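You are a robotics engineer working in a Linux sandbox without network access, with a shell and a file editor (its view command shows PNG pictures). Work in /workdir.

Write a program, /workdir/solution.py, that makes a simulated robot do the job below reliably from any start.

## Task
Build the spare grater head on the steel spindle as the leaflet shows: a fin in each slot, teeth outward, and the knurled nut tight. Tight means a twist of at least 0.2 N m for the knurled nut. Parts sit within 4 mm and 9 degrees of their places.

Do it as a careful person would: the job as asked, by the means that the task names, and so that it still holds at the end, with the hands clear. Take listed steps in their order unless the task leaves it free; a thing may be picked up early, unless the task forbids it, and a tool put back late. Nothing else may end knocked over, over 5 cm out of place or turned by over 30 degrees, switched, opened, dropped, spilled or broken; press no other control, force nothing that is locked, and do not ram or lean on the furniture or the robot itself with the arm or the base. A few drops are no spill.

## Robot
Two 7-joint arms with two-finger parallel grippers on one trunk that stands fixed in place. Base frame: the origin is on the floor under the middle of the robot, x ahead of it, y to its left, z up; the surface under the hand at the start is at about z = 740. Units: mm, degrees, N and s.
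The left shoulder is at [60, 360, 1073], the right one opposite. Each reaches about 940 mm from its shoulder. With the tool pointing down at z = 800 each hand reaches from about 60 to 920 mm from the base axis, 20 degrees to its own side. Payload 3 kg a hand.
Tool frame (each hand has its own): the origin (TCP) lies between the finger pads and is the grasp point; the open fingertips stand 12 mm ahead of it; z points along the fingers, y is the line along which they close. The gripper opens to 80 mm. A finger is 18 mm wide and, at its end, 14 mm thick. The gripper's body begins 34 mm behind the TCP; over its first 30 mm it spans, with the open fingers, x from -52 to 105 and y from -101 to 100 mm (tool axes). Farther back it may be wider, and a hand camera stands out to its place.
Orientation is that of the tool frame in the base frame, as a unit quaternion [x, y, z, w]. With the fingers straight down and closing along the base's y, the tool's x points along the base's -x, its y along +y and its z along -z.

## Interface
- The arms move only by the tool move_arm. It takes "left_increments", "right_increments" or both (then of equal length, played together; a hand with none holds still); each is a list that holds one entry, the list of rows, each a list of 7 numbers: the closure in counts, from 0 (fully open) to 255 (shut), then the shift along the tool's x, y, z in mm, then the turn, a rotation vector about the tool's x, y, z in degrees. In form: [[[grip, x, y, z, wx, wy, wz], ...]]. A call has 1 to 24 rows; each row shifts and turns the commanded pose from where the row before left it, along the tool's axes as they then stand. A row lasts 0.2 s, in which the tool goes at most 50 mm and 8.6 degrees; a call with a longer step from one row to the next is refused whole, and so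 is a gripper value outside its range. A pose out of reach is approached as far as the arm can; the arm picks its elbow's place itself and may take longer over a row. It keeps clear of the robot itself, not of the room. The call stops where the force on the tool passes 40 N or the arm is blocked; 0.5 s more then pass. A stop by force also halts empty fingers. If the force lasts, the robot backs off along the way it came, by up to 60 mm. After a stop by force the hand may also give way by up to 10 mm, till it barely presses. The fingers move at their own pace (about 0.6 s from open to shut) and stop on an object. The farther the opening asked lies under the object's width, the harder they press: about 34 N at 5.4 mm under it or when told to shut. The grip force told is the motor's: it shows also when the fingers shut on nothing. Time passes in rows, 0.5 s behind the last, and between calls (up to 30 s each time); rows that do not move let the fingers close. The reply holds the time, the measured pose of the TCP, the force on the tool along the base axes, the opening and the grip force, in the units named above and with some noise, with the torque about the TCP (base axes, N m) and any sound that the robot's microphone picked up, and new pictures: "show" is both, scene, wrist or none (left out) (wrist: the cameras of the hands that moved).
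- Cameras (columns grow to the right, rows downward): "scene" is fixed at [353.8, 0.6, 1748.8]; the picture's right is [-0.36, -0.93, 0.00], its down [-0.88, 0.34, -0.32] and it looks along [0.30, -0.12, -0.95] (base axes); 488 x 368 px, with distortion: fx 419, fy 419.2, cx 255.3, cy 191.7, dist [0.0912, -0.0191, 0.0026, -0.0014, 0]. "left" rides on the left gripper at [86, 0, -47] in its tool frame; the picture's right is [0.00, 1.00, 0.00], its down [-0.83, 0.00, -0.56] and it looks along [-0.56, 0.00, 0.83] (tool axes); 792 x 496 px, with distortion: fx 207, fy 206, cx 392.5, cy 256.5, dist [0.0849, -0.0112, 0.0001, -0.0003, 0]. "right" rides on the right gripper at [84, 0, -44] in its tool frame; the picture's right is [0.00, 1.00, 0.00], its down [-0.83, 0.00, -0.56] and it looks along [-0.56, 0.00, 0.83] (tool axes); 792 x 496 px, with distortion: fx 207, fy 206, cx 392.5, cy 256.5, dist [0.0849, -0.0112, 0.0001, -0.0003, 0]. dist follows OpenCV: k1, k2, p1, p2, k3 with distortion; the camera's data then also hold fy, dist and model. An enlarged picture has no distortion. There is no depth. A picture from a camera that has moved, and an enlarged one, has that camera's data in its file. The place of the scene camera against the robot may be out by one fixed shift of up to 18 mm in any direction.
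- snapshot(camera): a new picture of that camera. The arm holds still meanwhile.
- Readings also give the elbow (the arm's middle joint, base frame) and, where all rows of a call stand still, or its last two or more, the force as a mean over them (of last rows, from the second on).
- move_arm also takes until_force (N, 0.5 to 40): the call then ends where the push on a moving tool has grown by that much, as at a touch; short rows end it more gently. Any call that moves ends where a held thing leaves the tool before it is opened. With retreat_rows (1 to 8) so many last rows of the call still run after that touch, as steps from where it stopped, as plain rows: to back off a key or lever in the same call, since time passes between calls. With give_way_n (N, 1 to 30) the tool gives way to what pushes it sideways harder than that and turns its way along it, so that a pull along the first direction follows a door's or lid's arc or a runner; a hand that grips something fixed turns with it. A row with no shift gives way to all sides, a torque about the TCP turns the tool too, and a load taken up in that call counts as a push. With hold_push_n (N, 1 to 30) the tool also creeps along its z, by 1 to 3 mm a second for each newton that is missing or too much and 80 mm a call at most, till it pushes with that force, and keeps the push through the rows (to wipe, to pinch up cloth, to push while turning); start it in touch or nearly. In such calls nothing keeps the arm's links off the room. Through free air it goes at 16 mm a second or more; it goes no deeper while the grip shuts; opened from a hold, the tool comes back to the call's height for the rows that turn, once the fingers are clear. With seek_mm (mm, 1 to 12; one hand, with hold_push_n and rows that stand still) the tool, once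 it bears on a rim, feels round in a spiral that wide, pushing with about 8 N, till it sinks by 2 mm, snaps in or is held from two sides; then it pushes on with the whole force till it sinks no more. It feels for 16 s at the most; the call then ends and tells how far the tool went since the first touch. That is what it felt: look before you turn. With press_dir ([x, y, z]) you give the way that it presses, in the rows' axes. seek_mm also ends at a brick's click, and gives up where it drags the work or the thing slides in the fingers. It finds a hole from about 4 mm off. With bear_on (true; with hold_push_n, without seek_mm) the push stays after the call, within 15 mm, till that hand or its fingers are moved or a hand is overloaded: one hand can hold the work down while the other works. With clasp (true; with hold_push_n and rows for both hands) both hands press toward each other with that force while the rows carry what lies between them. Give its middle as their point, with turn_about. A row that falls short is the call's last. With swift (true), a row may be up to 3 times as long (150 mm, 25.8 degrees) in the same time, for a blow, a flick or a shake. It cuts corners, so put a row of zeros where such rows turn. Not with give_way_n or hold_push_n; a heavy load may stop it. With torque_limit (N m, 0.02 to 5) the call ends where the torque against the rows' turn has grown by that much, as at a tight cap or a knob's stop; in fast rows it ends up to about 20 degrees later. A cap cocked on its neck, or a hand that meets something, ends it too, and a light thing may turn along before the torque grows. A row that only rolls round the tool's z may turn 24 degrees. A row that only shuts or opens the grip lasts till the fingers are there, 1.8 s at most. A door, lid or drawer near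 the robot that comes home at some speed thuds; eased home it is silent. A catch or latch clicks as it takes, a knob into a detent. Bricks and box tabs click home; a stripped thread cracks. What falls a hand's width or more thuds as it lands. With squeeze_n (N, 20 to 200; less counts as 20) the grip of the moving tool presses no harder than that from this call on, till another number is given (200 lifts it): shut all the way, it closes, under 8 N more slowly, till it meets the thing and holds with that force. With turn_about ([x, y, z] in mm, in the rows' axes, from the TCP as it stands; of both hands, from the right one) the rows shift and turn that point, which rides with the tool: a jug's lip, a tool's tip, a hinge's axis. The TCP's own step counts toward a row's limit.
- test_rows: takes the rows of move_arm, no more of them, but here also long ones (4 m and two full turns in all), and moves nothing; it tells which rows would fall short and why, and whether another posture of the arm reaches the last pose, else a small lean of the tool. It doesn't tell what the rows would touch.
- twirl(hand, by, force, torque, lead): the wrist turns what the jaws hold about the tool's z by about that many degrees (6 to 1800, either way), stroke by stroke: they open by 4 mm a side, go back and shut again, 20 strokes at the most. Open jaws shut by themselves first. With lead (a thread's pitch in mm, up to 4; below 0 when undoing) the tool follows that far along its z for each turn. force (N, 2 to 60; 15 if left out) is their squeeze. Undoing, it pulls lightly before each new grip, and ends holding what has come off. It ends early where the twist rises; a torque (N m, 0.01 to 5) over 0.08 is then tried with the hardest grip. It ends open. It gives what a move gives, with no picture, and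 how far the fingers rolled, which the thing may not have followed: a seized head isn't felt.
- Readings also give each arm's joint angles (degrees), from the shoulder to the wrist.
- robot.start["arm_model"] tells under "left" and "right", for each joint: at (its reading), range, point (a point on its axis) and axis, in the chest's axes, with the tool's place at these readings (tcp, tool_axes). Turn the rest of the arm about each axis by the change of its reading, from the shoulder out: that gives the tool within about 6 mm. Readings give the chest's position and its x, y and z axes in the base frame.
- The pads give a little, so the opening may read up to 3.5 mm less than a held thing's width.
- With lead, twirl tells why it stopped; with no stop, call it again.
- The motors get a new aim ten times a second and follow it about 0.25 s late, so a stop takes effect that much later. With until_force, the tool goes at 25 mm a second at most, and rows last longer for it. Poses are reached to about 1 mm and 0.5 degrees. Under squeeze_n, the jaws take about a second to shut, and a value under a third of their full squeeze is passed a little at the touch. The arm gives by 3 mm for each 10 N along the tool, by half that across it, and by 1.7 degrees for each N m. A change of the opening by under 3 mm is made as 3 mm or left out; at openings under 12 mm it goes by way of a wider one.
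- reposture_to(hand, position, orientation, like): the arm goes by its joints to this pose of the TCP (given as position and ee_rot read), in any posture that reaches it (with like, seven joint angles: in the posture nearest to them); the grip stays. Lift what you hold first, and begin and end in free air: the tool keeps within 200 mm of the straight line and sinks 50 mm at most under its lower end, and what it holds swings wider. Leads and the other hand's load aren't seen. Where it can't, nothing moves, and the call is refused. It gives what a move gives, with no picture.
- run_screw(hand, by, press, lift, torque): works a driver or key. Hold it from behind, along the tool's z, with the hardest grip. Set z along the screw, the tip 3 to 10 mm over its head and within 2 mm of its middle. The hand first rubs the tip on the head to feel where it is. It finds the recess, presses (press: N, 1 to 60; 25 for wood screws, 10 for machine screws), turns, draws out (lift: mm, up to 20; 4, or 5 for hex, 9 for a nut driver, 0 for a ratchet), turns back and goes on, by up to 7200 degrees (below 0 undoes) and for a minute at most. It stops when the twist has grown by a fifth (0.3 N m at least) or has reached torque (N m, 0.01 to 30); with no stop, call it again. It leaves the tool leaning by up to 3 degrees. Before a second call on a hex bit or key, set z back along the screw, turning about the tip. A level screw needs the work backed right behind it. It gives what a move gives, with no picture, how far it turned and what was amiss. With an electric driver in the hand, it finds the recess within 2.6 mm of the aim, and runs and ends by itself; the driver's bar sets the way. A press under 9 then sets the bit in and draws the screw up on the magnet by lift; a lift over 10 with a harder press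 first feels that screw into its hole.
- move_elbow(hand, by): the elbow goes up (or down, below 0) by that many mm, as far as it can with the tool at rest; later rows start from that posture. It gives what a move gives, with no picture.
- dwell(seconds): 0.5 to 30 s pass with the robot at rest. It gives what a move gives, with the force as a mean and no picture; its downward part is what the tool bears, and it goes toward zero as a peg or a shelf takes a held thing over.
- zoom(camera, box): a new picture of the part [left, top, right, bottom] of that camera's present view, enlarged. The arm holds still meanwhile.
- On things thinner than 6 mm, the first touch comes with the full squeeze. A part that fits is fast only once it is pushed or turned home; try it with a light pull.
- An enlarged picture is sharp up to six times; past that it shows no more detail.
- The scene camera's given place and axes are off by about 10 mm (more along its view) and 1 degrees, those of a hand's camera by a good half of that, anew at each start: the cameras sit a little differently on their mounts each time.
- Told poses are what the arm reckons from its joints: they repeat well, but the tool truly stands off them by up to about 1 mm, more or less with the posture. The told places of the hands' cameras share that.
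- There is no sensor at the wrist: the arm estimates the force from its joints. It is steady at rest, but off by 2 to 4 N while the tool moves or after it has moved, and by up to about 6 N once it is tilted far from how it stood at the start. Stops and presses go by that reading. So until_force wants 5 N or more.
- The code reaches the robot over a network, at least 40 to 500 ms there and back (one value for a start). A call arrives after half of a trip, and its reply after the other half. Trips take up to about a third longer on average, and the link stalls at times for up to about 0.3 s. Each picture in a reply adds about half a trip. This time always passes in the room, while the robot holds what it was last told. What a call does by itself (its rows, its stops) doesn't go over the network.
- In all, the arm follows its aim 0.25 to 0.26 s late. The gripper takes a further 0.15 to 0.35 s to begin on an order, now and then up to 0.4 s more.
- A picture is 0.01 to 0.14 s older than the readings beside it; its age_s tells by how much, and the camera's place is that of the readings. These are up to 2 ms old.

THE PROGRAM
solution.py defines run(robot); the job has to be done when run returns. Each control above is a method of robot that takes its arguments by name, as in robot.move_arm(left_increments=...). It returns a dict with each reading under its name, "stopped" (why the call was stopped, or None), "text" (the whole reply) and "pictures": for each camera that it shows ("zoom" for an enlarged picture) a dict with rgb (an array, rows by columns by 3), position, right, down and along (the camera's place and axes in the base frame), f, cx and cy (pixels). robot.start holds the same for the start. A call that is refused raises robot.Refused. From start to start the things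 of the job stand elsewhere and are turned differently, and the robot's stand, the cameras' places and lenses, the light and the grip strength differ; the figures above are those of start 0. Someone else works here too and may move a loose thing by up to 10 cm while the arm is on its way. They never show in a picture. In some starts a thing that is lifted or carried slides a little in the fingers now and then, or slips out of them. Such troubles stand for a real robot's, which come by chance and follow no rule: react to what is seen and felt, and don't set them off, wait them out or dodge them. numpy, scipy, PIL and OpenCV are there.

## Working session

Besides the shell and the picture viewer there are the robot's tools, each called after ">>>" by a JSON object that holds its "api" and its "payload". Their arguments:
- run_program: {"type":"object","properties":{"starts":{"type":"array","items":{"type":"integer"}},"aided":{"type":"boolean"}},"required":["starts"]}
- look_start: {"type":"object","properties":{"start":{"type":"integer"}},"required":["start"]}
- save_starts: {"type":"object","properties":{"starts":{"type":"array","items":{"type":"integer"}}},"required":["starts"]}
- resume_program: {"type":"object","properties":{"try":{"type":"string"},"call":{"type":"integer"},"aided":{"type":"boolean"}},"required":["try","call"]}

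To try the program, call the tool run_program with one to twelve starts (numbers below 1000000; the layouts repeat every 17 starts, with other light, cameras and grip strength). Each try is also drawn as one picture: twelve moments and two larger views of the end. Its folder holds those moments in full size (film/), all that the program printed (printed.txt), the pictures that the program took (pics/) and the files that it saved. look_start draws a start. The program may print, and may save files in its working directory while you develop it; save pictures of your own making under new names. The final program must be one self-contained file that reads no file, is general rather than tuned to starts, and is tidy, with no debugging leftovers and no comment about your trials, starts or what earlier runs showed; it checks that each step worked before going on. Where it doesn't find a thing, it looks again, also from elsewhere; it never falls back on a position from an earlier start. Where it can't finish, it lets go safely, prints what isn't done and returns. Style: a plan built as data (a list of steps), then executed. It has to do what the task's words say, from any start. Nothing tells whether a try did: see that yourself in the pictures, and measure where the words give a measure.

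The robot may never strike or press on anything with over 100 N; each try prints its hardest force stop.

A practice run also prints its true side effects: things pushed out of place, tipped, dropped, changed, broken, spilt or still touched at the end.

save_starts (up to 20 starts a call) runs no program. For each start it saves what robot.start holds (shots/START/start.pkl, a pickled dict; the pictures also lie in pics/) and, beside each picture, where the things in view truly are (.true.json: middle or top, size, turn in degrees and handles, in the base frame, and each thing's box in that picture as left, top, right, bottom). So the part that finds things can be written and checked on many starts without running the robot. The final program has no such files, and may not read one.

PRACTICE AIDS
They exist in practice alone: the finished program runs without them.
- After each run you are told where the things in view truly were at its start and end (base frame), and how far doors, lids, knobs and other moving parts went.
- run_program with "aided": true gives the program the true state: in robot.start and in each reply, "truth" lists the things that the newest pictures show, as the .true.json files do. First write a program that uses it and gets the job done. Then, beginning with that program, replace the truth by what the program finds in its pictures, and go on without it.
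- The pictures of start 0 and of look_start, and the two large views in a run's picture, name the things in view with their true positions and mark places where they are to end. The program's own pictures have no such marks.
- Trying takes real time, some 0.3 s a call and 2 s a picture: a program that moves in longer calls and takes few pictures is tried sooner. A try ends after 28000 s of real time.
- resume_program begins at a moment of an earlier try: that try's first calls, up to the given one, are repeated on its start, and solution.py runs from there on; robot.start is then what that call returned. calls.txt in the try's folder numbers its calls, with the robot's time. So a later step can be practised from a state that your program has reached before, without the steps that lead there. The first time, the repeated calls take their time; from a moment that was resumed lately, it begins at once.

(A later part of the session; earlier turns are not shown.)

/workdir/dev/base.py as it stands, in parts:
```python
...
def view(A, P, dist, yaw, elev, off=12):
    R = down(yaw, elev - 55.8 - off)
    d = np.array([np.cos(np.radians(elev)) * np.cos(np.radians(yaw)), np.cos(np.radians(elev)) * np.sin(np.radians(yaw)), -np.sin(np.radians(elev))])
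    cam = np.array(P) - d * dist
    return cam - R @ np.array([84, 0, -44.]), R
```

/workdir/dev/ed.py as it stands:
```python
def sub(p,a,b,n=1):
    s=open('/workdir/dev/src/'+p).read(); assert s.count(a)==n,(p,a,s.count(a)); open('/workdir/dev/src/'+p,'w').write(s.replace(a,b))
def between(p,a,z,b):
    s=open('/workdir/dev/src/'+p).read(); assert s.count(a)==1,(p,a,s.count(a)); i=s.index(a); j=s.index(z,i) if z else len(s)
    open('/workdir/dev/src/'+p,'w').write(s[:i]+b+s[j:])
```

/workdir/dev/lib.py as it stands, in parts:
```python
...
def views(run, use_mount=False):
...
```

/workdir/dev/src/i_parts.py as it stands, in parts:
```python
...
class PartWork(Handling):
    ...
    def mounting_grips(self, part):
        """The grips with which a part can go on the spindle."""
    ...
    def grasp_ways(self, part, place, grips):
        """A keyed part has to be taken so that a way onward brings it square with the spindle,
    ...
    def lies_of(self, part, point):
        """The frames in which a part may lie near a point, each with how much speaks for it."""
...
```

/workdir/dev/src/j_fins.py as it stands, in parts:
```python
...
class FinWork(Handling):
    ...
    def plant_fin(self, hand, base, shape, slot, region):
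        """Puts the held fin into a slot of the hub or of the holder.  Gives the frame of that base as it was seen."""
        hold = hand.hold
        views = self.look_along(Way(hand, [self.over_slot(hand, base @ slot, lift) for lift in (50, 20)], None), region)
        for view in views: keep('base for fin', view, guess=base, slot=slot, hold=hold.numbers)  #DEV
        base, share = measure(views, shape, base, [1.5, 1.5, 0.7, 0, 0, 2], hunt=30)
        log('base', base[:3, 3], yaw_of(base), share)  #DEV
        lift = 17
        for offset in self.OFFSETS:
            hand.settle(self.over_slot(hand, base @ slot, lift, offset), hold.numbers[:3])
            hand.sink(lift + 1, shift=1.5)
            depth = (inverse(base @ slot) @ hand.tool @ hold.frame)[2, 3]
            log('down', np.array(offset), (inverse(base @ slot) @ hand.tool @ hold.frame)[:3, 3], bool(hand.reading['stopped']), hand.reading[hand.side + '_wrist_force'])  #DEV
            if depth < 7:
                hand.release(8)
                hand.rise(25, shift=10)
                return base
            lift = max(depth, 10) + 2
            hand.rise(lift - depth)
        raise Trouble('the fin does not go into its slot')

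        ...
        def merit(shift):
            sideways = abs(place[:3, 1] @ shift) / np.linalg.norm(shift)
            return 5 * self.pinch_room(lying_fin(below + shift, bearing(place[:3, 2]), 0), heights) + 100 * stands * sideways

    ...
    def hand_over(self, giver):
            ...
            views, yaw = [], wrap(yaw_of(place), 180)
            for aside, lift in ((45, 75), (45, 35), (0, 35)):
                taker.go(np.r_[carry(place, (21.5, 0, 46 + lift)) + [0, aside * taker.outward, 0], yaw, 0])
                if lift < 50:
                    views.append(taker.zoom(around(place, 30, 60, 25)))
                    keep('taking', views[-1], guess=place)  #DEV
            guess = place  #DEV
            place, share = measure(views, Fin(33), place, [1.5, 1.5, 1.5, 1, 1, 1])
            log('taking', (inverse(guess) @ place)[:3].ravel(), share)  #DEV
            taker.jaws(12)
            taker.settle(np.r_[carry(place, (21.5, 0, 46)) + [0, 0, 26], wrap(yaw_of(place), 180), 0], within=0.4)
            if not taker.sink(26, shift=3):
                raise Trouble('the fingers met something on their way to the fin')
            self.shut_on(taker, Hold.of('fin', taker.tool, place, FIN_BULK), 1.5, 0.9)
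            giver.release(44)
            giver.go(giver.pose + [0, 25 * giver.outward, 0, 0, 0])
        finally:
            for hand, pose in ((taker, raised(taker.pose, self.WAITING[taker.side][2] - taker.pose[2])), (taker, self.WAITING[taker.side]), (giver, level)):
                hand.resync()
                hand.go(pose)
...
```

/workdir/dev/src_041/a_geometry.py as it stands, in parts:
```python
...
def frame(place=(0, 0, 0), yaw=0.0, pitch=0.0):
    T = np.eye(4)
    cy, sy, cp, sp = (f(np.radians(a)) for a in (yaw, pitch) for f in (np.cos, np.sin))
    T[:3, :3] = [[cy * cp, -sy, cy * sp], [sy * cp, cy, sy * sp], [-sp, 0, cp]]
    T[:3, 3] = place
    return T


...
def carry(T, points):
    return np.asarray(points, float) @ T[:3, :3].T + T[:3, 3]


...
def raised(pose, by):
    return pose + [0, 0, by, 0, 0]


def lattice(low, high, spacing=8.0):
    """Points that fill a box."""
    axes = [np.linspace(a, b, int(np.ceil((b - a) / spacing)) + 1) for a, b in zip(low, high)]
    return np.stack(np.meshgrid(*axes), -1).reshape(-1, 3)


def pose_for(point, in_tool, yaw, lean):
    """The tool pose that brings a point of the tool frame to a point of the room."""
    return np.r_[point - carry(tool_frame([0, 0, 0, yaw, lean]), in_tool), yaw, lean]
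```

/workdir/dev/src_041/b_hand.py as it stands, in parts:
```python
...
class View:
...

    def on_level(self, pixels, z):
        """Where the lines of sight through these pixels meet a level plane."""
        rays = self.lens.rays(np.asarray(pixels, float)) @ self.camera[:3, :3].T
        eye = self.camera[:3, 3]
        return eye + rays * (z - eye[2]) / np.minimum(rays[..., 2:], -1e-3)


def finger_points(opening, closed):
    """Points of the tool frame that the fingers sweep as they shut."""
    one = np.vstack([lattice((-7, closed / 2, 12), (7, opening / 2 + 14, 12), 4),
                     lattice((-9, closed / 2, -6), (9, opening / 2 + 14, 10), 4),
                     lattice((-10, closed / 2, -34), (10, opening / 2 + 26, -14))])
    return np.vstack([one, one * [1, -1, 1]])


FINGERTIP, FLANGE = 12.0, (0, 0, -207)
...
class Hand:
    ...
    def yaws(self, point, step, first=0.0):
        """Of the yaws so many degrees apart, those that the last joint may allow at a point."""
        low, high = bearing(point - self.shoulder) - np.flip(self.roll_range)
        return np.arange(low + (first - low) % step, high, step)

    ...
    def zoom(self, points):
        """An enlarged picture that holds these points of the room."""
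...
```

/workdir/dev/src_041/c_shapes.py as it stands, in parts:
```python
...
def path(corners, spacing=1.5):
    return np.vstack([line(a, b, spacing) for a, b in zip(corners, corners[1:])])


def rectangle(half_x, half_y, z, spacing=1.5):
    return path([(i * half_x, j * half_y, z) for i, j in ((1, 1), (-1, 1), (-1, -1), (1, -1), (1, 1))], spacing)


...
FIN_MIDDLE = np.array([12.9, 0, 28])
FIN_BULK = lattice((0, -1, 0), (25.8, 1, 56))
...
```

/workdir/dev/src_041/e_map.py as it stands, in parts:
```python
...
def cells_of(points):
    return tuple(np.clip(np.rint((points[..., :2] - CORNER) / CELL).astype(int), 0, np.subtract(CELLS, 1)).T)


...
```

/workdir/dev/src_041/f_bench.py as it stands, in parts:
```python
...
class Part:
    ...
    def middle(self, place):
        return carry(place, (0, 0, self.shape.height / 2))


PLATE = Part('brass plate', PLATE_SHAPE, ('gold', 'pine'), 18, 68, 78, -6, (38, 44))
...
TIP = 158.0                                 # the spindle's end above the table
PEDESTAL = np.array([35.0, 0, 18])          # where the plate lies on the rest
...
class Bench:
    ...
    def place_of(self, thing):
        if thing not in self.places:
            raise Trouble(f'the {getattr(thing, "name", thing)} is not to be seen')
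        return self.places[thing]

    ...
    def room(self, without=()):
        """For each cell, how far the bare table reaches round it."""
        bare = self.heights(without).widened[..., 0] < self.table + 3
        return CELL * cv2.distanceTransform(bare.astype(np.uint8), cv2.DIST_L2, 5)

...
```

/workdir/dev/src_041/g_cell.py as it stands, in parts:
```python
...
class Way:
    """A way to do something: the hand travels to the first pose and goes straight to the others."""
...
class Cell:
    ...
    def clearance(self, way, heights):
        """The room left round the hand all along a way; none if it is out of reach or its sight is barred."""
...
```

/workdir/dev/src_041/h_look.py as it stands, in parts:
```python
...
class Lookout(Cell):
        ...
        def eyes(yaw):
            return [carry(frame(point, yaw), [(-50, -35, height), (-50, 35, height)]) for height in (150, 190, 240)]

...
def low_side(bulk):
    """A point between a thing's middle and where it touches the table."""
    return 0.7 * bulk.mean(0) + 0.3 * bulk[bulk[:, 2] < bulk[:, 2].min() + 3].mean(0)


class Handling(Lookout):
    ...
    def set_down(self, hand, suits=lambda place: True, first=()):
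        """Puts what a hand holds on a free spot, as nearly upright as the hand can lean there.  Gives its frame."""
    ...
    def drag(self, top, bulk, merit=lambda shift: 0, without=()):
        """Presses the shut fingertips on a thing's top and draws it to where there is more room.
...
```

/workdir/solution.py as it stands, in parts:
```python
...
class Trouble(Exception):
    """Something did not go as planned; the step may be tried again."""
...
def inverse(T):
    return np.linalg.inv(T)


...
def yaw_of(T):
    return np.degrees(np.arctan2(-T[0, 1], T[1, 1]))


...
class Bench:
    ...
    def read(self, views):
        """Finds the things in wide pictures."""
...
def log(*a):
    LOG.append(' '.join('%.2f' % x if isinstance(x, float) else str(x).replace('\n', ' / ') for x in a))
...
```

```bash
cd /workdir; cat dev/src/c_shapes.py dev/src/d_fit.py
```

```text
# ---------------------------------------------------------------- shapes
# A shape gives the edges that an eye sees of it: rows of a point and the edge's direction.

def line(a, b, spacing=1.5):
    a, b = np.array(a, float), np.array(b, float)
    count = max(2, int(np.linalg.norm(b - a) / spacing))
    points = a + (np.arange(count)[:, None] + 0.5) / count * (b - a)
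    return np.hstack([points, np.tile((b - a) / np.linalg.norm(b - a), (count, 1))])


def ring(radius, z):
    a = np.linspace(0, 2 * np.pi, int(18 + 3 * radius), endpoint=False)
    return np.stack([radius * np.cos(a), radius * np.sin(a), z + 0 * a, -np.sin(a), np.cos(a), 0 * a], 1)


def path(corners, spacing=1.5):
    return np.vstack([line(a, b, spacing) for a, b in zip(corners, corners[1:])])


def rectangle(half_x, half_y, z, spacing=1.5):
    return path([(i * half_x, j * half_y, z) for i, j in ((1, 1), (-1, 1), (-1, -1), (1, -1), (1, 1))], spacing)


def moved(T, edges):
    return np.hstack([carry(T, edges[:, :3]), edges[:, 3:] @ T[:3, :3].T])


class Turned:
    """A body of revolution about z: its (radius, z) profile from the bottom up, and further edges."""

    def __init__(self, profile, *marks):
        self.profile = np.array(profile, float)
        self.marks = marks
        self.radius, self.height = self.profile.max(0)

    def drum(self):
        """The widest piece alone, with its middle at the origin; and the height of that middle."""
        low, high = self.profile[self.profile[:, 0] > self.radius - 0.3, 1]
        return Turned([(self.radius, (low - high) / 2), (self.radius, (high - low) / 2)]), (low + high) / 2

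    def flanks(self, eye):
        for (r0, z0), (r1, z1) in zip(self.profile, self.profile[1:]):
            if z1 - z0 > 2:
                cosine = (r0 + (r1 - r0) / (z1 - z0) * (eye[2] - z0)) / np.hypot(*eye[:2])
                for side in (-1, 1) if abs(cosine) < 1 else ():
                    out = heading(bearing(eye) + side * np.degrees(np.arccos(cosine)))
                    yield line(r0 * out + [0, 0, z0], r1 * out + [0, 0, z1])

    def edges(self, eye):
        edges = np.vstack([*(ring(r, z) for r, z in self.profile), *self.flanks(eye), *self.marks])
        sight = eye - edges[:, :3]
        steps = np.arange(1.0, 90.0, 1.5)[:, None, None]
        x, y, z = (edges[:, :3] + steps * sight / np.linalg.norm(sight, axis=1, keepdims=True)).T
        radius = np.interp(z, self.profile[:, 1], self.profile[:, 0], left=0, right=0)
        return edges[~(np.hypot(x, y) < radius - 0.15).any(1)]


class Domed(Turned):
    """A turned body with a piece of a ball on top."""

    def __init__(self, profile, ball_radius, ball_z, *marks):
        super().__init__(profile, *marks)
        self.ball_radius, self.ball = ball_radius, np.array([0, 0, ball_z])

    def edges(self, eye):
        edges, sight = super().edges(eye), eye - self.ball
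        facing = frame(self.ball, bearing(sight), bearing((sight[2], np.hypot(*sight[:2]))))
        skyline = moved(facing, ring(self.ball_radius, self.ball_radius ** 2 / np.linalg.norm(sight)))
        passing = edges[:, :3] + 6 * (eye - edges[:, :3]) / np.linalg.norm(sight)
        behind = (passing[:, 2] > self.height) & (np.linalg.norm(passing - self.ball, axis=1) < self.ball_radius)
        return np.vstack([edges[~behind], skyline[skyline[:, 2] > self.height]])


class Flat:
    """A shape whose edges are the same from wherever it is seen."""

    def __init__(self, *marks):
        self.marks = np.vstack(marks)

    def edges(self, eye):
        return self.marks


def pads(opening):
    """The sharp edges of both finger pads, in the tool frame."""
    edges = np.vstack([line((-8.7, 2.5, -6.6), (-8.7, 7.5, -6.6), 0.5), line((-6, 8.02, -7), (7, 8.02, -7)),
                       line((8.77, 9.4, -6), (8.77, 9.4, 6), 0.8), line((6.75, 7.5, 10.1), (6.75, 2.5, 10.1), 0.5)])
    edges[:, 1] += opening / 2
    shape = Flat(edges, edges * [1, -1, 1, 1, -1, 1])
    shape.on_fingers = True
    return shape


SLOT_EDGES = path([(14, 1.23, 14), (23.7, 1.23, 14), (23.7, -1.23, 14), (14, -1.23, 14)])
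STAND_SHAPE = Turned([(13.9, 11.6), (13.9, 43.9), (4.5, 44), (4.5, 64), (12, 64.05), (12, 68.1)], rectangle(39.95, 39.95, 10.6, 3))
PLATE_SHAPE = Turned([(29.05, 0), (29.05, 4)], ring(7.5, 4))
HUB_SHAPE = Turned([(27.95, 0.4), (27.8, 14)], rectangle(5.57, 5.57, 0.4), rectangle(5.57, 5.57, 14),
                   *(moved(frame(yaw=a), SLOT_EDGES) for a in range(0, 360, 45)))
CAP_SHAPE = Turned([(20.5, 0), (20.5, 11.9), (12, 18)], ring(3.2, 18))
WASHER_SHAPE = Turned([(11, 0), (11, 2.5)], ring(3.35, 2.5))
NUT_SHAPE = Domed([(8, 0), (8, 4), (13.5, 4.05), (13.5, 15)], 17.9, 2.1, ring(3.9, 0), ring(12.4, 15.05))

FIN_OUTLINE = np.array([(13, 0), (13, 10.4), (17.5, 10.5), (20, 13.3), (22.5, 16.5), (24.2, 20.2), (25.4, 24), (25.8, 28.3),
                        (25.4, 32.3), (24.4, 36.3), (22.6, 40), (20.5, 43.5), (17.3, 46.3), (13.8, 48.5), (10, 49.5),
                        (5, 50), (5, 56), (0, 56)])


FIN_MIDDLE = np.array([12.9, 0, 28])
FIN_BULK = lattice((0, -1, 0), (25.8, 1, 56))
FIN_IN_HUB = frame((10, 0, 4))
HOLDER_SLOTS = [frame((-6.5, y, 4)) for y in range(-133, 134, 38)]


class Fin:
    """The edges of a fin down to that height.  Its origin is the foot of its spine, and its teeth point along x."""

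    def __init__(self, lowest):
        rim = np.vstack([FIN_OUTLINE, (0, 0), FIN_OUTLINE[0]])
        sides = [path(np.insert(rim, 1, y, axis=1)) for y in (-0.75, 0.75)]
        ends = [line((u, -0.4, v), (u, 0.4, v), 0.08) for u, v in FIN_OUTLINE[[0, -1]]]
        edges = np.vstack(sides + ends)
        self.marks = edges[edges[:, 2] >= lowest]

    def edges(self, eye):
        sight, (x, y, _), along = eye - self.marks[:, :3], self.marks[:, :3].T, self.marks[:, 3:]
        rim_shows = sight[:, 0] * along[:, 2] - sight[:, 2] * along[:, 0] >= 0
        return self.marks[rim_shows | (y * eye[1] > 3)]


class Holder:
    """The fin holder, with a fin standing in one slot or with open slots."""

    def __init__(self, standing=None, open_slots=()):
        self.standing = standing
        self.marks = [moved(HOLDER_SLOTS[fin] @ frame((6.5, 0, 0)), rectangle(7.2, 1.1, 10, 0.5)) for fin in open_slots]

    def edges(self, eye):
        near = 25 * np.sign(eye[0])
        edges = [rectangle(24.8, 154.8, 14, 2), line((near, -155, 0.3), (near, 155, 0.3), 2), *self.marks]
        if self.standing is not None:
            slot = HOLDER_SLOTS[self.standing]
            edges.append(moved(slot, Fin(11).edges(carry(inverse(slot), eye))))
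        return np.vstack(edges)


def spindle_shape(lowest):
    """The spindle down to that height above the table."""
    thread = [(2.9, max(lowest, 134.05)), (2.9, 157), (2, 158)]
    return Turned([(4.8, lowest), (4.8, 134)] + thread if lowest < 134 else thread)


# ---------------------------------------------------------------- fitting shapes to pictures

class Sight:
    """The edges of a shape as one picture should show them, and the edges found near them."""

    def __init__(self, view, shape, seen_as):
        self.view = view
        edges = shape.edges(inverse(seen_as)[:3, 3])
        points = carry(seen_as, edges[:, :3])
        pixels = view.lens.pixels(points)
        along = view.lens.pixels(carry(seen_as, edges[:, :3] + 0.1 * edges[:, 3:])) - pixels
        shown = view.lens.inside(pixels, 4)
        if not getattr(shape, 'on_fingers', False):
            shown &= ~behind_fingers(view, points)
        self.points, self.pixels = edges[shown, :3], pixels[shown]
        self.along = along[shown] / np.linalg.norm(along[shown], axis=1, keepdims=True)
        self.across = self.along[:, ::-1] * [1, -1]
        if len(self.points) < 12:
            raise Trouble('a thing is out of view')

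    def hunt(self, reach):
        """The shift of the whole outline, up to so many pixels, that lies best on edges; and how well."""
        tensor = self.view.edge_tensor
        steps = np.arange(-(reach // 2), reach // 2 + 1, dtype=int)
        every = slice(None, None, len(self.points) // 200 + 1)
        u, v = np.rint(self.pixels[every] / 2).astype(int).T
        nx, ny = self.across[every].T
        rows = np.clip(v + steps[:, None, None], 0, tensor.shape[0] - 1)
        columns = np.clip(u + steps[None, :, None], 0, tensor.shape[1] - 1)
        weights = np.stack([nx * nx - ny * ny, 2 * nx * ny], 1).astype(np.float32)
        score = np.einsum('abnk,nk->ab', tensor[rows, columns], weights) / len(u)
        row, column = np.unravel_index(score.argmax(), score.shape)
        return 2.0 * np.array([steps[column], steps[row]]), score.max()

    def match(self, reach, shift=0.0):
        """Finds the sharpest edge across each point, rather a near one than a far one."""
        offsets = np.arange(-reach - 2, reach + 2.1, 0.5)
        grid = (self.pixels + shift)[:, None] + offsets[:, None] * self.across[:, None]
        strips = [(grid + t * self.along[:, None]).astype(np.float32) for t in (-2, 0, 2)]
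        profile = np.mean([cv2.remap(self.view.shade, g, None, cv2.INTER_LINEAR, borderMode=cv2.BORDER_REPLICATE)
                           for g in strips], 0)
        slope = np.linalg.norm(profile[:, 4:] - profile[:, :-4], axis=2)
        peak = (slope[:, 1:-1] >= slope[:, :-2]) & (slope[:, 1:-1] >= slope[:, 2:])
        best = (slope[:, 1:-1] * peak * np.exp(-0.5 * (offsets[3:-3] / reach) ** 2)).argmax(1)
        each = np.arange(len(best))
        before, at, after = (slope[each, best + k] for k in range(3))
        fine = np.clip(0.25 * (before - after) / np.minimum(before - 2 * at + after, -1e-6), -0.5, 0.5)
        self.found = self.pixels + shift + (offsets[best + 3] + fine)[:, None] * self.across
        self.weight = peak[each, best] * np.clip((at - 2) / 8, 0, 1)

    def misses(self, seen_as):
        return ((self.view.lens.pixels(carry(seen_as, self.points)) - self.found) * self.across).sum(1)


def behind_fingers(view, points):
    """Which points of the camera frame the fingers or the gripper's body hide."""
    eye, points = view.hand.mount[:3, 3], carry(view.hand.mount, points)
    hidden = np.zeros(len(points), bool)
    for x in (20, 10, 5, 0, -5, -10):
        share = (eye[0] - x) / np.maximum(eye[0] - points[:, 0], 1e-6)
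        _, y, z = (eye + share[:, None] * (points - eye)).T
        out = abs(y) - view.opening / 2
        finger = (x < 15) & (z < 12.6) & (out > -0.4) & (out < 15.5 + np.clip(-6 - z, 0, 13))
        hidden |= (share < 1) & (finger | (z < -33) & (abs(y) < 106))
    return hidden


def fit(scene, start, spread, hunt=0, reaches=(8, 5, 3)):
    """Adjusts numbers till the shapes of a scene lie on the edges of their pictures.

    scene(numbers) lists (view, shape, the shape's frame in the camera frame); spread tells how far
    each number may be from its start.  Gives the numbers and the least share of edges found.
    """
    start, spread = np.array(start, float), np.array(spread, float)
    numbers, strayed = start, np.zeros(len(start))
    for stage, reach in enumerate(reaches):
        sights = [Sight(*entry) for entry in scene(numbers)]
        for sight in sights:
            sight.match(reach, sight.hunt(hunt)[0] if hunt and not stage else 0.0)

        def residuals(scaled):
            misses = np.concatenate([s.weight * s.misses(entry[2]) for s, entry in zip(sights, scene(start + scaled * spread))])
            soft = reach / 4 if stage else 10.0
            return np.r_[np.sign(misses) * soft * np.sqrt(np.log1p((misses / soft) ** 2)) / 2, scaled]

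        strayed = least_squares(residuals, strayed, max_nfev=25, xtol=1e-4).x
        numbers = start + spread * strayed
    shares = [np.mean((abs(s.misses(entry[2])) < 1.5) & (s.weight > 0.25)) for s, entry in zip(sights, scene(numbers))]
    return numbers, min(shares)


def measure(views, shape, guess, spread, hunt=30):
    """Where a shape is, and the share of its edges that show there.

    The spread is that of a nudge of the guess.  The arm is a little off its told place in each
    picture; the last picture counts as the true one.
    """
    def scene(numbers):
        place, slack = guess @ nudge(numbers), [*numbers[6:].reshape(-1, 3), np.zeros(3)]
        return [(view, shape, inverse(view.camera) @ frame(astray) @ place) for view, astray in zip(views, slack)]

    spread = spread + [0.2] * 3 * (len(views) - 1)
    numbers, share = fit(scene, np.zeros(len(spread)), spread, hunt)
    return guess @ nudge(numbers), share


def best_of(views, shape, guesses, count=10):
    """Where a shape is, if it lies near one of many guesses; and the share of its edges that show there."""
    def promise(guess):
        return sum(Sight(view, shape, inverse(view.camera) @ guess).hunt(60)[1] for view in views)

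    fits = [measure(views, shape, guess, [12] * 3 + [8] * 3, 60) for guess in sorted(guesses, key=promise)[-count:]]
    return max(fits, key=lambda found: found[1])
```

```bash
cd /workdir; cat dev/src/e_map.py; cat dev/dry.py; python3 -m pyflakes --version; python3 -m pylint --version
```

```text
# ---------------------------------------------------------------- the table from above

CELL, CORNER, CELLS = 2.0, np.array([250.0, -640.0]), (400, 540)
GRID = CORNER + CELL * np.stack(np.indices(CELLS), -1)

# log(red / green) and log(blue / green), counted from the table's own
COLOURS = {'table': (0, 0), 'blue': (-0.11, 0.62), 'gold': (0.47, -0.56), 'red': (1.19, 0.1),
           'pine': (0.45, -0.16), 'walnut': (0.62, -0.06), 'white': (0.3, 0.15)}


def chroma(rgb):
    logs = np.log(rgb.astype(np.float32) + 8)
    return logs[..., [0, 2]] - logs[..., [1]]


def colours_at(view, points):
    pixels = view.pixels(points).astype(np.float32)
    return cv2.remap(view.rgb, pixels.reshape(-1, points.shape[-2], 2), None, cv2.INTER_LINEAR, borderMode=cv2.BORDER_REPLICATE)


def part_colour(view, points):
    """Which of the parts' colours these points show."""
    tint = np.median(chroma(colours_at(view, points)[0]), 0) - view.hand.table_tint
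    return min(('blue', 'gold', 'red'), key=lambda name: np.linalg.norm(tint - COLOURS[name]))


def box(half_x, half_y, x=0.0):
    return np.array([(x + i * half_x, j * half_y, 0) for i, j in ((1, 1), (-1, 1), (-1, -1), (1, -1))], float)


def disc(radius):
    return ring(radius, 0)[:, :3]


def cells_of(points):
    return tuple(np.clip(np.rint((points[..., :2] - CORNER) / CELL).astype(int), 0, np.subtract(CELLS, 1)).T)


def paint(image, points, value, corner=CORNER):
    cells = np.rint((points[:, 1::-1] - corner[::-1]) / CELL * 16).astype(np.int32)
    return cv2.fillConvexPoly(image, cv2.convexHull(cells), value, shift=4)


def kernel(radius):
    steps = np.arange(-int(radius / CELL), int(radius / CELL) + 1)
    return (np.hypot(steps, steps[:, None]) <= radius / CELL + 0.3).astype(np.uint8)


def patches(mask):
    """A mask without its specks and gaps."""
    mask = cv2.morphologyEx(mask.astype(np.uint8), cv2.MORPH_OPEN, np.ones((2, 2), np.uint8))
    return cv2.morphologyEx(mask, cv2.MORPH_CLOSE, kernel(16)) > 0


class TopView:
    """A wide picture laid out on the table, with a colour name's index for each cell."""

    def __init__(self, view, table):
        self.eye, self.level = view.camera[:3, 3], table + 10
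        points = carry(inverse(view.camera), np.dstack([GRID, np.full(CELLS, self.level)]).reshape(-1, 3))
        pixels = view.lens.pixels(points).reshape(*CELLS, 2).astype(np.float32)
        hidden = cv2.dilate(behind_fingers(view, points).reshape(CELLS).astype(np.uint8), kernel(2))
        self.seen = cv2.erode((view.lens.inside(pixels) & (hidden == 0)).astype(np.uint8), kernel(8)) > 0
        rgb = cv2.GaussianBlur(cv2.remap(view.rgb, pixels, None, cv2.INTER_LINEAR, borderMode=cv2.BORDER_REPLICATE), (0, 0), 0.7)
        tint = chroma(rgb)
        view.hand.table_tint = np.median(tint[self.seen & (tint[..., 0] < -0.1) & (tint[..., 1] < 0.1)], 0)
        self.colour = np.argmin([((tint - view.hand.table_tint - c) ** 2).sum(-1) for c in COLOURS.values()], 0)
        self.white = self.colour == list(COLOURS).index('white')
        light = np.log(rgb.mean(-1) + 8)
        self.busy = (self.colour > 0) | (abs(light - cv2.GaussianBlur(light, (0, 0), 3)) > 0.1)
        self.bare = (self.seen & ~patches(self.busy)).astype(np.uint8)

    def empty_at(self, z):
        """The cells where a line of sight to the bare table passes at this height."""
        stretch = (self.eye[2] - self.level) / (self.eye[2] - z)
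        shift = (1 - stretch) * (self.eye[1::-1] - CORNER[::-1]) / CELL
        return cv2.warpAffine(self.bare, np.c_[stretch * np.eye(2), shift], CELLS[::-1], flags=cv2.WARP_INVERSE_MAP) > 0

    def past(self, blocks, margin):
        """The cells that are seen and not covered by these blocks."""
        covered = np.zeros(CELLS, np.uint8)
        for foot, top in blocks:
            stretch = (self.eye[2] - self.level) / max(self.eye[2] - top, 50)
            paint(covered, np.vstack([foot, self.eye + (foot - self.eye) * stretch]), 1)
        return self.seen & (cv2.dilate(covered, kernel(margin)) == 0)


def colour_share(tops, names):
    """For each cell, the share of the pictures that show one of these colours there."""
    wanted = [list(COLOURS).index(name) for name in names]
    count = sum(top.seen & np.isin(top.colour, wanted) for top in tops)
    return (count / np.maximum(sum(top.seen for top in tops), 1)).astype(np.float32)


def table_top(tops):
    """The cells beyond the table's near edge."""
    cloth = cv2.erode((colour_share(tops, ['table']) > 0.9).astype(np.uint8), kernel(6))
    return np.logical_or.accumulate(cloth, 0)


def right_end(tops):
    """How far the table reaches to the right."""
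    return np.median(GRID[0, (colour_share(tops, ['table'])[100:250] > 0.9).argmax(1), 1])


def likely_places(tops, outline, colours, yaws=(0,)):
    """The frames where a patch of this outline and these colours stands out, the best first.

    The first colour is the thing's own; in the others it may show where it shines.
    """
    own = 0.4 * (colour_share(tops, colours[:1]) > 0.3) + 0.6 * colour_share(tops, colours)
    foreign = colour_share(tops, [*colours, 'white'])
    half = int(np.linalg.norm(outline, axis=1).max() / CELL) + 9
    scores = []
    for yaw in yaws:
        patch = paint(np.zeros((2 * half + 1,) * 2, np.uint8), carry(frame(yaw=yaw), outline), 1, -np.full(2, half * CELL))
        band = cv2.dilate(patch, kernel(14)) - cv2.dilate(patch, kernel(4))
        scores.append(cv2.filter2D(own, -1, patch / patch.sum()) - cv2.filter2D(foreign, -1, band / band.sum()))
    best, turn = np.max(scores, 0), np.argmax(scores, 0)
    peaks = np.argwhere(table_top(tops) & (best > 0.2) & (best >= cv2.dilate(best, kernel(20))))
    log('  peaks', colours[0], sorted({round(float(best[tuple(p)]), 2) for p in peaks})[::-1][:3])  #DEV
    return [frame((*GRID[i, j], 0), yaws[turn[i, j]]) for i, j in sorted(peaks, key=lambda p: -best[tuple(p)])]


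def oddity(tops, blocks):
    """For each cell, how much round it is bare metal, or is neither table nor a known block."""
    tall = [(foot, top) for foot, top in blocks if top > tops[0].level + 30]
    count = sum(cv2.morphologyEx(top.white.astype(np.uint8), cv2.MORPH_OPEN, kernel(2)) & top.past(tall, 6)
                | top.busy & top.past(blocks, 6) for top in tops)
    return cv2.GaussianBlur(count / np.maximum(sum(top.seen for top in tops), 2), (0, 0), 10 / CELL)


def clutter_heights(tops, blocks, stand):
    """A height for each cell that is neither bare table nor a known block.

    Things count as rising away from the robot as the leaflets do, unless a camera sees past them.
    All but the leaflets, which are white and behind the spindle's stand, count as a cup's height taller.
    """
    table = stand[2, 3]
    seen = [top.past(blocks, 18) for top in tops]
    busy = patches(np.any([top.busy & s for top, s in zip(tops, seen)], 0))
    white = patches(np.any([top.white & s for top, s in zip(tops, seen)], 0))
    paper = white & (GRID[..., 0] > stand[0, 3] + 40)
    extra = np.where(cv2.dilate(paper.astype(np.uint8), kernel(16)), 4, 60)
    rows = np.arange(CELLS[0])[:, None]
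    busy &= (GRID[..., 0] > 420) | np.logical_or.accumulate(~busy, 0)
    depth = CELL * (rows - np.maximum.accumulate(np.where(busy, -200, rows), 0))
    heights = busy * np.minimum(extra + 1.75 * depth, 300)
    for height in range(10, 130, 10):
        empty = np.any([top.empty_at(table + height) for top in tops], 0)
        heights[empty] = np.minimum(heights, np.maximum(extra, height))[empty]
    return (table + heights).astype(np.float32)


class Heights:
    """How high things stand on the table, widened by each of several margins."""
    MARGINS = (2, 4, 6, 10, 16)

    def __init__(self, clutter, blocks):
        heights = clutter
        for foot, top in blocks:
            heights = np.maximum(heights, paint(np.zeros(CELLS, np.float32), foot, float(top)))
        self.widened = np.stack([cv2.dilate(heights, kernel(m)) + m / 4 for m in self.MARGINS], -1)

    def lift_needed(self, points):
        """For each margin, by how much the points have to rise to be clear."""
        return (self.widened[cells_of(points)] - points[:, 2:]).max(0)

    def clearance(self, points):
        return max([m for m, lift in zip(self.MARGINS, self.lift_needed(points)) if lift <= 0], default=0)


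"""Smoke test: kinematic fake robot, vision stubbed, survey from a recorded run. usage: dry.py run [slip-at-lift ...]"""
from lib import *
import time
from scipy.spatial.transform import Rotation as Ro
run = sys.argv[1]; st = int(run.split('start')[-1]); SLIPS = [int(a) for a in sys.argv[2:] if a.isdigit()]
V, H, _ = views(run, True); SV = [v for v in V if v.tag == 'survey'][:4]
S.log = lambda *a: print(*[('%.2f' % x if isinstance(x, float) else x) for x in a]) if ('-v' in sys.argv or str(a[0]).startswith(('==', 'TROUBLE', 'SLIP'))) else None
S.keep = lambda *a, **k: None
class Fake:
    Refused = NotImplementedError
    def __init__(s):
        s.start = pickle.load(open(f'/workdir/shots/{st % 17}/start.pkl', 'rb')); s.r = {k: v for k, v in s.start.items() if k != 'pictures'}
        s.job = None; s.width = 0; s.lifts = 0; s.fuse = None; s.calls = 0; s.rows = 0
    def hand(s, side): return s.job.hands[side == 'left']
    def put(s, side, T):
        h = s.hand(side); s.r[side + '_position'] = list(T[:3, 3]); s.r[side + '_ee_rot'] = list(Ro.from_matrix(T[:3, :3]).as_quat())
        yaw = yaw_of(T); last = getattr(h, '_yaw', h.pose[3]); h._yaw = yaw = last + wrap(yaw - last)
        pose = np.r_[T[:3, 3], yaw, np.degrees(np.arctan2(-T[:3, 2] @ heading(yaw), -T[2, 2]))]
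        j = list(s.r[side + '_joint angles']); j[6] = -h.outward * h.wrist(pose)[1]; s.r[side + '_joint angles'] = j
    def reply(s, stopped=None, text=''):
        s.calls += 1; return {**s.r, 'stopped': stopped, 'text': 'chest axes' + ' ' * 50 + text}
    def move_arm(s, until_force=None, hold_push_n=None, **k):
        side = next(key for key in k if key.endswith('increments')).split('_')[0]; rows = k[side + '_increments'][0]; h = s.hand(side)
        assert 1 <= len(rows) <= 24
        T = frame_of(Ro.from_quat(s.r[side + '_ee_rot']).as_matrix(), s.r[side + '_position']); stopped = None
        for r in rows:
            assert 0 <= r[0] <= 255 and np.linalg.norm(r[1:4]) <= 50 and np.linalg.norm(r[4:]) <= 8.6, r
            T = T @ nudge(np.array(r[1:])); s.put(side, T); s.rows += 1
            if until_force and s.floor is not None and T[2, 3] < s.floor + 12: stopped = 'touch'; break
        op = 80 * (1 - rows[-1][0] / 255); held = op < s.width
        s.r[side + '_opening'] = s.width if held else op; s.r[side + '_gripper_force'] = 30 * held
        if h.hold and s.fuse is not None:
            s.fuse -= 1
            if s.fuse < 0: s.fuse = None; s.width = 0; stopped = 'left the tool'; s.dropped(h.hold.thing)
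        return s.reply(stopped)
    floor = None
    def dropped(s, thing): pass
    def test_rows(s, **k):
        assert len(next(iter(k.values()))[0]) <= 24
        return {'text': 'every row is in reach'}
    def move_elbow(s, **k): return s.reply()
    def twirl(s, **k): return s.reply(text='rose to the torque')
    def snapshot(s, camera, box=None):
        h = s.hand(camera); C = h.tool @ h.told_mount
        p = dict(rgb=np.full((496, 792, 3), 90, np.uint8), position=C[:3, 3], right=C[:3, 0], down=C[:3, 1], along=C[:3, 2], f=207, cx=392, cy=256)
        if box: assert 0 <= box[0] < box[2] <= 792 and 0 <= box[1] < box[3] <= 496, box
        return {**s.reply(), 'pictures': {camera: p, 'zoom': p}}
    zoom = snapshot
R = Fake()
def fake_fit(scene, start, spread, hunt=0, reaches=None):
    assert len(start) == len(spread); start = np.array(start, float)
    for e in scene(start): Sight(*e)
    return start, 0.9
S.fit = fake_fit
S.best_of = lambda views, shape, guesses, hunt=60: (list(guesses)[0], 0.9)
_read = S.Bench.read; S.Bench.read = lambda b, views: _read(b, SV)
S.part_colour = lambda view, pts: R.colour
_rec = S.PartWork.recognise
def rec(views, part, *a, **k): R.colour = part.colours[0]; return _rec(views, part, *a, **k)
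S.PartWork.recognise = staticmethod(rec)
_shut = S.Handling.shut_on
def shut(hand, hold, width, within):
    R.width = width; _shut(hand, hold, width, within); R.lifts += 1
    if R.lifts in SLIPS: R.fuse = 2
S.Handling.shut_on = staticmethod(shut)
_pinch = S.Handling.pinch
def pinch(way, *a):
    R.width = way.thing; R.floor = way.poses[-1][2] - 17; _pinch(way, *a); R.floor = None
S.Handling.pinch = staticmethod(pinch)
_ins = S.FinWork.is_filled
def filled(job, angle):
    _ins(job, angle)
    if R.planted > len(job.bench.filled): job.bench.filled.append(angle); return True
    return False
R.planted = 0
_plant = S.FinWork.plant_fin
def plant(job, hand, base, shape, *a):
    out = _plant(job, hand, base, shape, *a); R.planted += shape is HUB_SHAPE; return out
S.FinWork.plant_fin = plant
_rel = S.Hand.release
def rel(h, o): R.width = 0 if not R.job.other(h).hold else R.width; _rel(h, o)
S.Hand.release = rel
R.on = set()
_thr = S.PartWork.thread
def thr(job, hand): part = hand.hold.thing; _thr(job, hand); R.on.add(part)
S.PartWork.thread = thr
_seat = S.PartWork.is_seated
S.PartWork.is_seated = lambda job, part: _seat(job, part) if part in R.on else False
for step in S.PLAN:
    if step.check is _ins: step.check = filled
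_init = S.Job.__init__
def init(job, robot):
    R.job = job; _init(job, robot)
    for h in job.hands:
        if h.side in H: h.mount = H[h.side].mount
S.Job.__init__ = init
S.PLAN[0].action = lambda job: [(job.park(h), setattr(h, 'posture', list(h.joints))) for h in job.hands]
if os.environ.get('PATCH'): exec(open(os.environ['PATCH']).read())
t = time.time(); S.run(R); print('calls', R.calls, 'rows', R.rows, 'lifts', R.lifts, '%.0f s' % (time.time() - t))
python3.13: No module named pyflakes
python3.13: No module named pylint
```

```bash
cd /workdir; grep -h '^base' runs/0[34]*/log.txt | awk '{print $NF}' | sort -n | head -20 | tr '\n' ' '; echo; grep -h '^base' runs/0[34]*/log.txt | wc -l; grep -h '^taking' runs/0[234]*/log.txt | awk '{print $NF}' | sort -n | tr '\n' ' '; ls runs | tail -12; cat dev/ed.py
```

```text
0.25 0.30 0.31 0.32 0.32 0.33 0.33 0.34 0.34 0.35 0.35 0.35 0.35 0.36 0.36 0.36 0.36 0.36 0.36 0.36 
83
0.42 0.72 0.75 0.78 0.83 0.84 0.91 035_start26
036_start11
037_start10
038_start10
039_start11
040_start10
041_start36
041_start38
041_start39
041_start40
041_start43
041_start50
def sub(p,a,b,n=1):
    s=open('/workdir/dev/src/'+p).read(); assert s.count(a)==n,(p,a,s.count(a)); open('/workdir/dev/src/'+p,'w').write(s.replace(a,b))
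def between(p,a,z,b):
    s=open('/workdir/dev/src/'+p).read(); assert s.count(a)==1,(p,a,s.count(a)); i=s.index(a); j=s.index(z,i) if z else len(s)
    open('/workdir/dev/src/'+p,'w').write(s[:i]+b+s[j:])
```

```bash
cd /workdir/dev; cat > /tmp/e.py <<'E'
import sys; sys.path.insert(0,'/workdir/dev')
from ed import *
sub('j_fins.py',"""        log('base', base[:3, 3], yaw_of(base), share)  #DEV
""","""        log('base', base[:3, 3], yaw_of(base), share)  #DEV
        if share < 0.1:
            raise Trouble('the slot is not where it was')
""")
sub('j_fins.py',"""            log('taking', (inverse(guess) @ place)[:3].ravel(), share)  #DEV
""","""            log('taking', (inverse(guess) @ place)[:3].ravel(), share)  #DEV
            if share < 0.2:
                raise Trouble('the other hand does not see the fin')
""")
sub('c_shapes.py',"""(5, 50), (5, 56), (0, 56)])


FIN_MIDDLE""","""(5, 50), (5, 56), (0, 56)])
FIN_MIDDLE""")
E
python3 /tmp/e.py
cat > unused.py <<'E'
import ast,sys,collections
src=open('/workdir/solution.py').read(); t=ast.parse(src)
loads=collections.Counter(); attrs=collections.Counter()
for n in ast.walk(t):
    if isinstance(n,ast.Name) and isinstance(n.ctx,ast.Load): loads[n.id]+=1
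    if isinstance(n,ast.Attribute) and isinstance(n.ctx,ast.Load): attrs[n.attr]+=1
    if isinstance(n,ast.Constant) and isinstance(n.value,str): attrs[n.value]+=1
for n in ast.walk(t):
    if isinstance(n,(ast.Import,ast.ImportFrom)):
        for a in n.names:
            if not loads[a.asname or a.name]: print('import',a.name)
    if isinstance(n,(ast.FunctionDef,ast.ClassDef)) and not loads[n.name] and not attrs[n.name] and not n.name.startswith('__'): print('def',n.name,n.lineno)
    if isinstance(n,ast.Attribute) and isinstance(n.ctx,ast.Store) and not attrs[n.attr]: print('attr',n.attr,n.lineno)
    if isinstance(n,ast.Name) and isinstance(n.ctx,ast.Store) and not loads[n.id] and not attrs[n.id] and n.id!='_': print('name',n.id,n.lineno)
    if isinstance(n,ast.FunctionDef):
        L={m.id for m in ast.walk(n) if isinstance(m,ast.Name) and isinstance(m.ctx,ast.Load)}
        for m in ast.walk(n):
            if isinstance(m,ast.Name) and isinstance(m.ctx,ast.Store) and m.id not in L and m.id!='_': print('local',n.name,m.id,m.lineno)
        for a in n.args.args:
            if a.arg not in L and a.arg not in('self','cls'): print('arg',n.name,a.arg)
import builtins
defined={m.id for m in ast.walk(t) if isinstance(m,ast.Name) and isinstance(m.ctx,ast.Store)}|{m.name for m in ast.walk(t) if isinstance(m,(ast.FunctionDef,ast.ClassDef))}|{m.arg for m in ast.walk(t) if isinstance(m,ast.arg)}|{a.asname or a.name for m in ast.walk(t) if isinstance(m,(ast.Import,ast.ImportFrom)) for a in m.names}|{m.name for m in ast.walk(t) if isinstance(m,ast.ExceptHandler)}
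print('undefined',[k for k in loads if k not in defined and not hasattr(builtins,k)])
print('longest',max(map(len,src.split('\n'))),'over 130:',sum(len(l)>130 for l in src.split('\n')),'triple blank','\n\n\n\n' in src)
E
./build.sh final; python3 unused.py; grep -n 'log(\|keep(\|DEV' ../solution.py
```

```text
1949 solution.py
def run 1942
def on_level 155
arg edges eye
local edges x 499
undefined []
longest 156 over 130: 17 triple blank False
646:# log(red / green) and log(blue / green), counted from the table's own
652:    logs = np.log(rgb.astype(np.float32) + 8)
709:        light = np.log(rgb.mean(-1) + 8)
```

```bash
cd /workdir/dev; grep -n on_level *.py | head -3; for f in src/*.py; do awk -v f=$f 'length>130 && !/#DEV$/ {print f":"NR": "$0}' $f; done
```

```text
src/c_shapes.py:95: STAND_SHAPE = Turned([(13.9, 11.6), (13.9, 43.9), (4.5, 44), (4.5, 64), (12, 64.05), (12, 68.1)], rectangle(39.95, 39.95, 10.6, 3))
src/f_bench.py:145:         loose = [carry(known[part], part.bulk) for part in PARTS if part in known] + [carry(place, FIN_BULK) for place in self.strays]
src/h_look.py:20:                 views.insert(0, hand.zoom(carry(hand.tool, lattice((-14, -opening / 2 - 22, -14), (14, opening / 2 + 22, 18), 200))))
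src/h_look.py:91:         ways = [Way(hand, [pose_for(eye, hand.mount[:3, 3], yaw, lean) for eye in places], finger_points(80, 0), 500 * rank, sight=middle)
src/h_look.py:92:                 for hand in self.hands for lean in (0, 12) for yaw in hand.yaws(middle, 20) for rank, places in enumerate(eyes(yaw))]
src/h_look.py:184:             rank = length / 10 - merit(shift) - sum(min(20, room[cells_of(bulk + share * shift)].min()) for share in (0.3, 0.6, 1))
src/h_look.py:186:             ways += [Way(hand, [pose_for(point, (0, 0, FINGERTIP), yaw, lean) for point in (top + [0, 0, 10], top + [0, 0, 3], end)],
src/i_parts.py:38:             looks = [above + [*(0.7 * above[4] * heading(yaw) + side * heading(yaw + 90) + [0, 0, 12]), 0, 0] for side in (-40, 40)]
src/i_parts.py:116:         self.bench.places[part] = self.set_down(hand, first=[carry(self.bench.place_of('rest'), PEDESTAL)] if part is PLATE else [])
src/i_parts.py:121:         self.bench.places[part] = frame(self.drag(low_side(bulk) + [0, 0, part.shape.height / 2 + 3], bulk, without=[part])) @ place
src/i_parts.py:141:                 if share > 0.5 and carry(place, part.bulk)[:, 2].min() > self.bench.table - 3 and (place[2, 2] > 0 or not part.flat):
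src/i_parts.py:142:                     yield place, (share - 0.45) * sum(len(part.shape.edges((inverse(place) @ view.camera)[:3, 3])) for view in views)
src/i_parts.py:148:                 place, _ = max(self.lies_of(part, np.r_[point[:2], self.bench.table + 12]), key=lambda lie: lie[1], default=(None, 0))
src/i_parts.py:170:         under, able = part.middle(place) - [0, 0, part.shape.height / 2], {grip.hand for grip in grips if grip.onward and not grip.lean}
src/i_parts.py:194:             if any(self.clearance(way, heights) >= 6 for way in self.grasp_ways(part, self.bench.place_of(part), self.mounting_grips(part))):
src/i_parts.py:227:         lowest = max([TIP - 50] + [part.seat + part.shape.height for part in self.bench.mounted] + [132] * bool(self.bench.filled))
src/j_fins.py:240:             for hand, pose in ((taker, raised(taker.pose, self.WAITING[taker.side][2] - taker.pose[2])), (taker, self.WAITING[taker.side]), (giver, level)):
```

```bash
cd /workdir/dev; cat > /tmp/e.py <<'E'
import sys; sys.path.insert(0,'/workdir/dev')
from ed import *
between('b_hand.py',"\n    def on_level(","\n\ndef finger_points","")
sub('c_shapes.py',"""(12, 68.1)], rectangle(39.95, 39.95, 10.6, 3))""","""(12, 68.1)],
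                     rectangle(39.95, 39.95, 10.6, 3))""")
sub('c_shapes.py',"sight, (x, y, _), along = eye - self.marks[:, :3], self.marks[:, :3].T, self.marks[:, 3:]","sight, y, along = eye - self.marks[:, :3], self.marks[:, 1], self.marks[:, 3:]")
sub('f_bench.py',"""if part in known] + [carry(place, FIN_BULK) for place in self.strays]
""","""if part in known]
        loose += [carry(place, FIN_BULK) for place in self.strays]
""")
sub('h_look.py',"""                views.insert(0, hand.zoom(carry(hand.tool, lattice((-14, -opening / 2 - 22, -14), (14, opening / 2 + 22, 18), 200))))
""","""                fingers = lattice((-14, -opening / 2 - 22, -14), (14, opening / 2 + 22, 18), 200)
                views.insert(0, hand.zoom(carry(hand.tool, fingers)))
""")
sub('h_look.py',"""for eye in places], finger_points(80, 0), 500 * rank, sight=middle)
                for hand in self.hands for lean in (0, 12) for yaw in hand.yaws(middle, 20) for rank, places in enumerate(eyes(yaw))]
""","""for eye in places],
                    finger_points(80, 0), 500 * rank, sight=middle)
                for hand in self.hands for lean in (0, 12) for yaw in hand.yaws(middle, 20)
                for rank, places in enumerate(eyes(yaw))]
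""")
sub('h_look.py',"""            rank = length / 10 - merit(shift) - sum(min(20, room[cells_of(bulk + share * shift)].min()) for share in (0.3, 0.6, 1))
            end = np.r_[(top + shift)[:2], self.bench.table + 5]
            ways += [Way(hand, [pose_for(point, (0, 0, FINGERTIP), yaw, lean) for point in (top + [0, 0, 10], top + [0, 0, 3], end)],
""","""            free = sum(min(20, room[cells_of(bulk + share * shift)].min()) for share in (0.3, 0.6, 1))
            rank = length / 10 - merit(shift) - free
            points = top + [0, 0, 10], top + [0, 0, 3], np.r_[(top + shift)[:2], self.bench.table + 5]
            ways += [Way(hand, [pose_for(point, (0, 0, FINGERTIP), yaw, lean) for point in points],
""")
sub('i_parts.py',"""+ [0, 0, 12]), 0, 0] for side in (-40, 40)]""","""+ [0, 0, 12]), 0, 0]
                     for side in (-40, 40)]""")
sub('i_parts.py',"""        self.bench.places[part] = self.set_down(hand, first=[carry(self.bench.place_of('rest'), PEDESTAL)] if part is PLATE else [])
""","""        props = [carry(self.bench.place_of('rest'), PEDESTAL)] if part is PLATE else []
        self.bench.places[part] = self.set_down(hand, first=props)
""")
sub('i_parts.py',"""        self.bench.places[part] = frame(self.drag(low_side(bulk) + [0, 0, part.shape.height / 2 + 3], bulk, without=[part])) @ place
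""","""        shift = self.drag(low_side(bulk) + [0, 0, part.shape.height / 2 + 3], bulk, without=[part])
        self.bench.places[part] = frame(shift) @ place
""")
sub('i_parts.py',"""                if share > 0.5 and carry(place, part.bulk)[:, 2].min() > self.bench.table - 3 and (place[2, 2] > 0 or not part.flat):
                    yield place, (share - 0.45) * sum(len(part.shape.edges((inverse(place) @ view.camera)[:3, 3])) for view in views)
""","""                sunk = carry(place, part.bulk)[:, 2].min() <= self.bench.table - 3
                if share > 0.5 and not sunk and (place[2, 2] > 0 or not part.flat):
                    edges = sum(len(part.shape.edges((inverse(place) @ view.camera)[:3, 3])) for view in views)
                    yield place, (share - 0.45) * edges
""")
sub('i_parts.py',"""                place, _ = max(self.lies_of(part, np.r_[point[:2], self.bench.table + 12]), key=lambda lie: lie[1], default=(None, 0))
""","""                lies = self.lies_of(part, np.r_[point[:2], self.bench.table + 12])
                place, _ = max(lies, key=lambda lie: lie[1], default=(None, 0))
""")
sub('i_parts.py',"""        under, able = part.middle(place) - [0, 0, part.shape.height / 2], {grip.hand for grip in grips if grip.onward and not grip.lean}
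""","""        under = part.middle(place) - [0, 0, part.shape.height / 2]
        able = {grip.hand for grip in grips if grip.onward and not grip.lean}
""")
sub('i_parts.py',"""            if any(self.clearance(way, heights) >= 6 for way in self.grasp_ways(part, self.bench.place_of(part), self.mounting_grips(part))):
""","""            ways = self.grasp_ways(part, self.bench.place_of(part), self.mounting_grips(part))
            if any(self.clearance(way, heights) >= 6 for way in ways):
""")
sub('i_parts.py',"""        lowest = max([TIP - 50] + [part.seat + part.shape.height for part in self.bench.mounted] + [132] * bool(self.bench.filled))
""","""        lowest = max([132 if self.bench.filled else TIP - 50] + [part.seat + part.shape.height for part in self.bench.mounted])
""")
sub('j_fins.py',"""            for hand, pose in ((taker, raised(taker.pose, self.WAITING[taker.side][2] - taker.pose[2])), (taker, self.WAITING[taker.side]), (giver, level)):
""","""            home = self.WAITING[taker.side]
            for hand, pose in ((taker, raised(taker.pose, home[2] - taker.pose[2])), (taker, home), (giver, level)):
""")
E
python3 /tmp/e.py; ./build.sh final; python3 unused.py; sed -n 50,62p src/b_hand.py; ./build.sh; export OMP_NUM_THREADS=1; time python3 dry.py runs/034_start27 2>&1 | tail -8
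```

```text
1958 solution.py
def run 1951
arg edges eye
undefined []
longest 130 over 130: 0 triple blank False
        small = cv2.GaussianBlur(self.shade, (0, 0), 1.3)[::2, ::2]
        gy, gx = np.gradient(small, axis=(0, 1))
        tensor = np.stack([(gx * gx - gy * gy).sum(2), 2 * (gx * gy).sum(2)], 2)
        return tensor / ((gx * gx + gy * gy).sum(2, keepdims=True) + 30)

    @property
    def camera(self):
        return self.tool @ self.hand.mount

    def pixels(self, points):
        return self.lens.pixels(carry(inverse(self.camera), points))


2046 solution.py
Traceback (most recent call last):
  File "/workdir/dev/dry.py", line 6, in <module>
    V, H, _ = views(run, True); SV = [v for v in V if v.tag == 'survey'][:4]
              ~~~~~^^^^^^^^^^^
  File "/workdir/dev/lib.py", line 19, in views
    REC = pickle.load(open(f'{run}/rec.pkl', 'rb')); hands = {}; out = []; T = None
                      ~~~~^^^^^^^^^^^^^^^^^^^^^^^^
FileNotFoundError: [Errno 2] No such file or directory: 'runs/034_start27/rec.pkl'
real	0m2.054s
user	0m0.735s
sys	0m0.232s
```

```bash
cd /workdir; export OMP_NUM_THREADS=1; time python3 dev/dry.py runs/034_start27 2>&1 | tail -8; df -h /workdir | tail -1
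```

```text
== put a fin in the slot at 225 degrees
== put a fin in the slot at 315 degrees
== put on the nose cap
== put on the red washer
== screw the knurled nut tight
== take the hands away
The grater head is built.
calls 516 rows 1370 lifts 13 21 s
/dev/vda        252G  6.2G   75G   8% /
real	0m23.104s
user	0m21.918s
sys	0m1.188s
```

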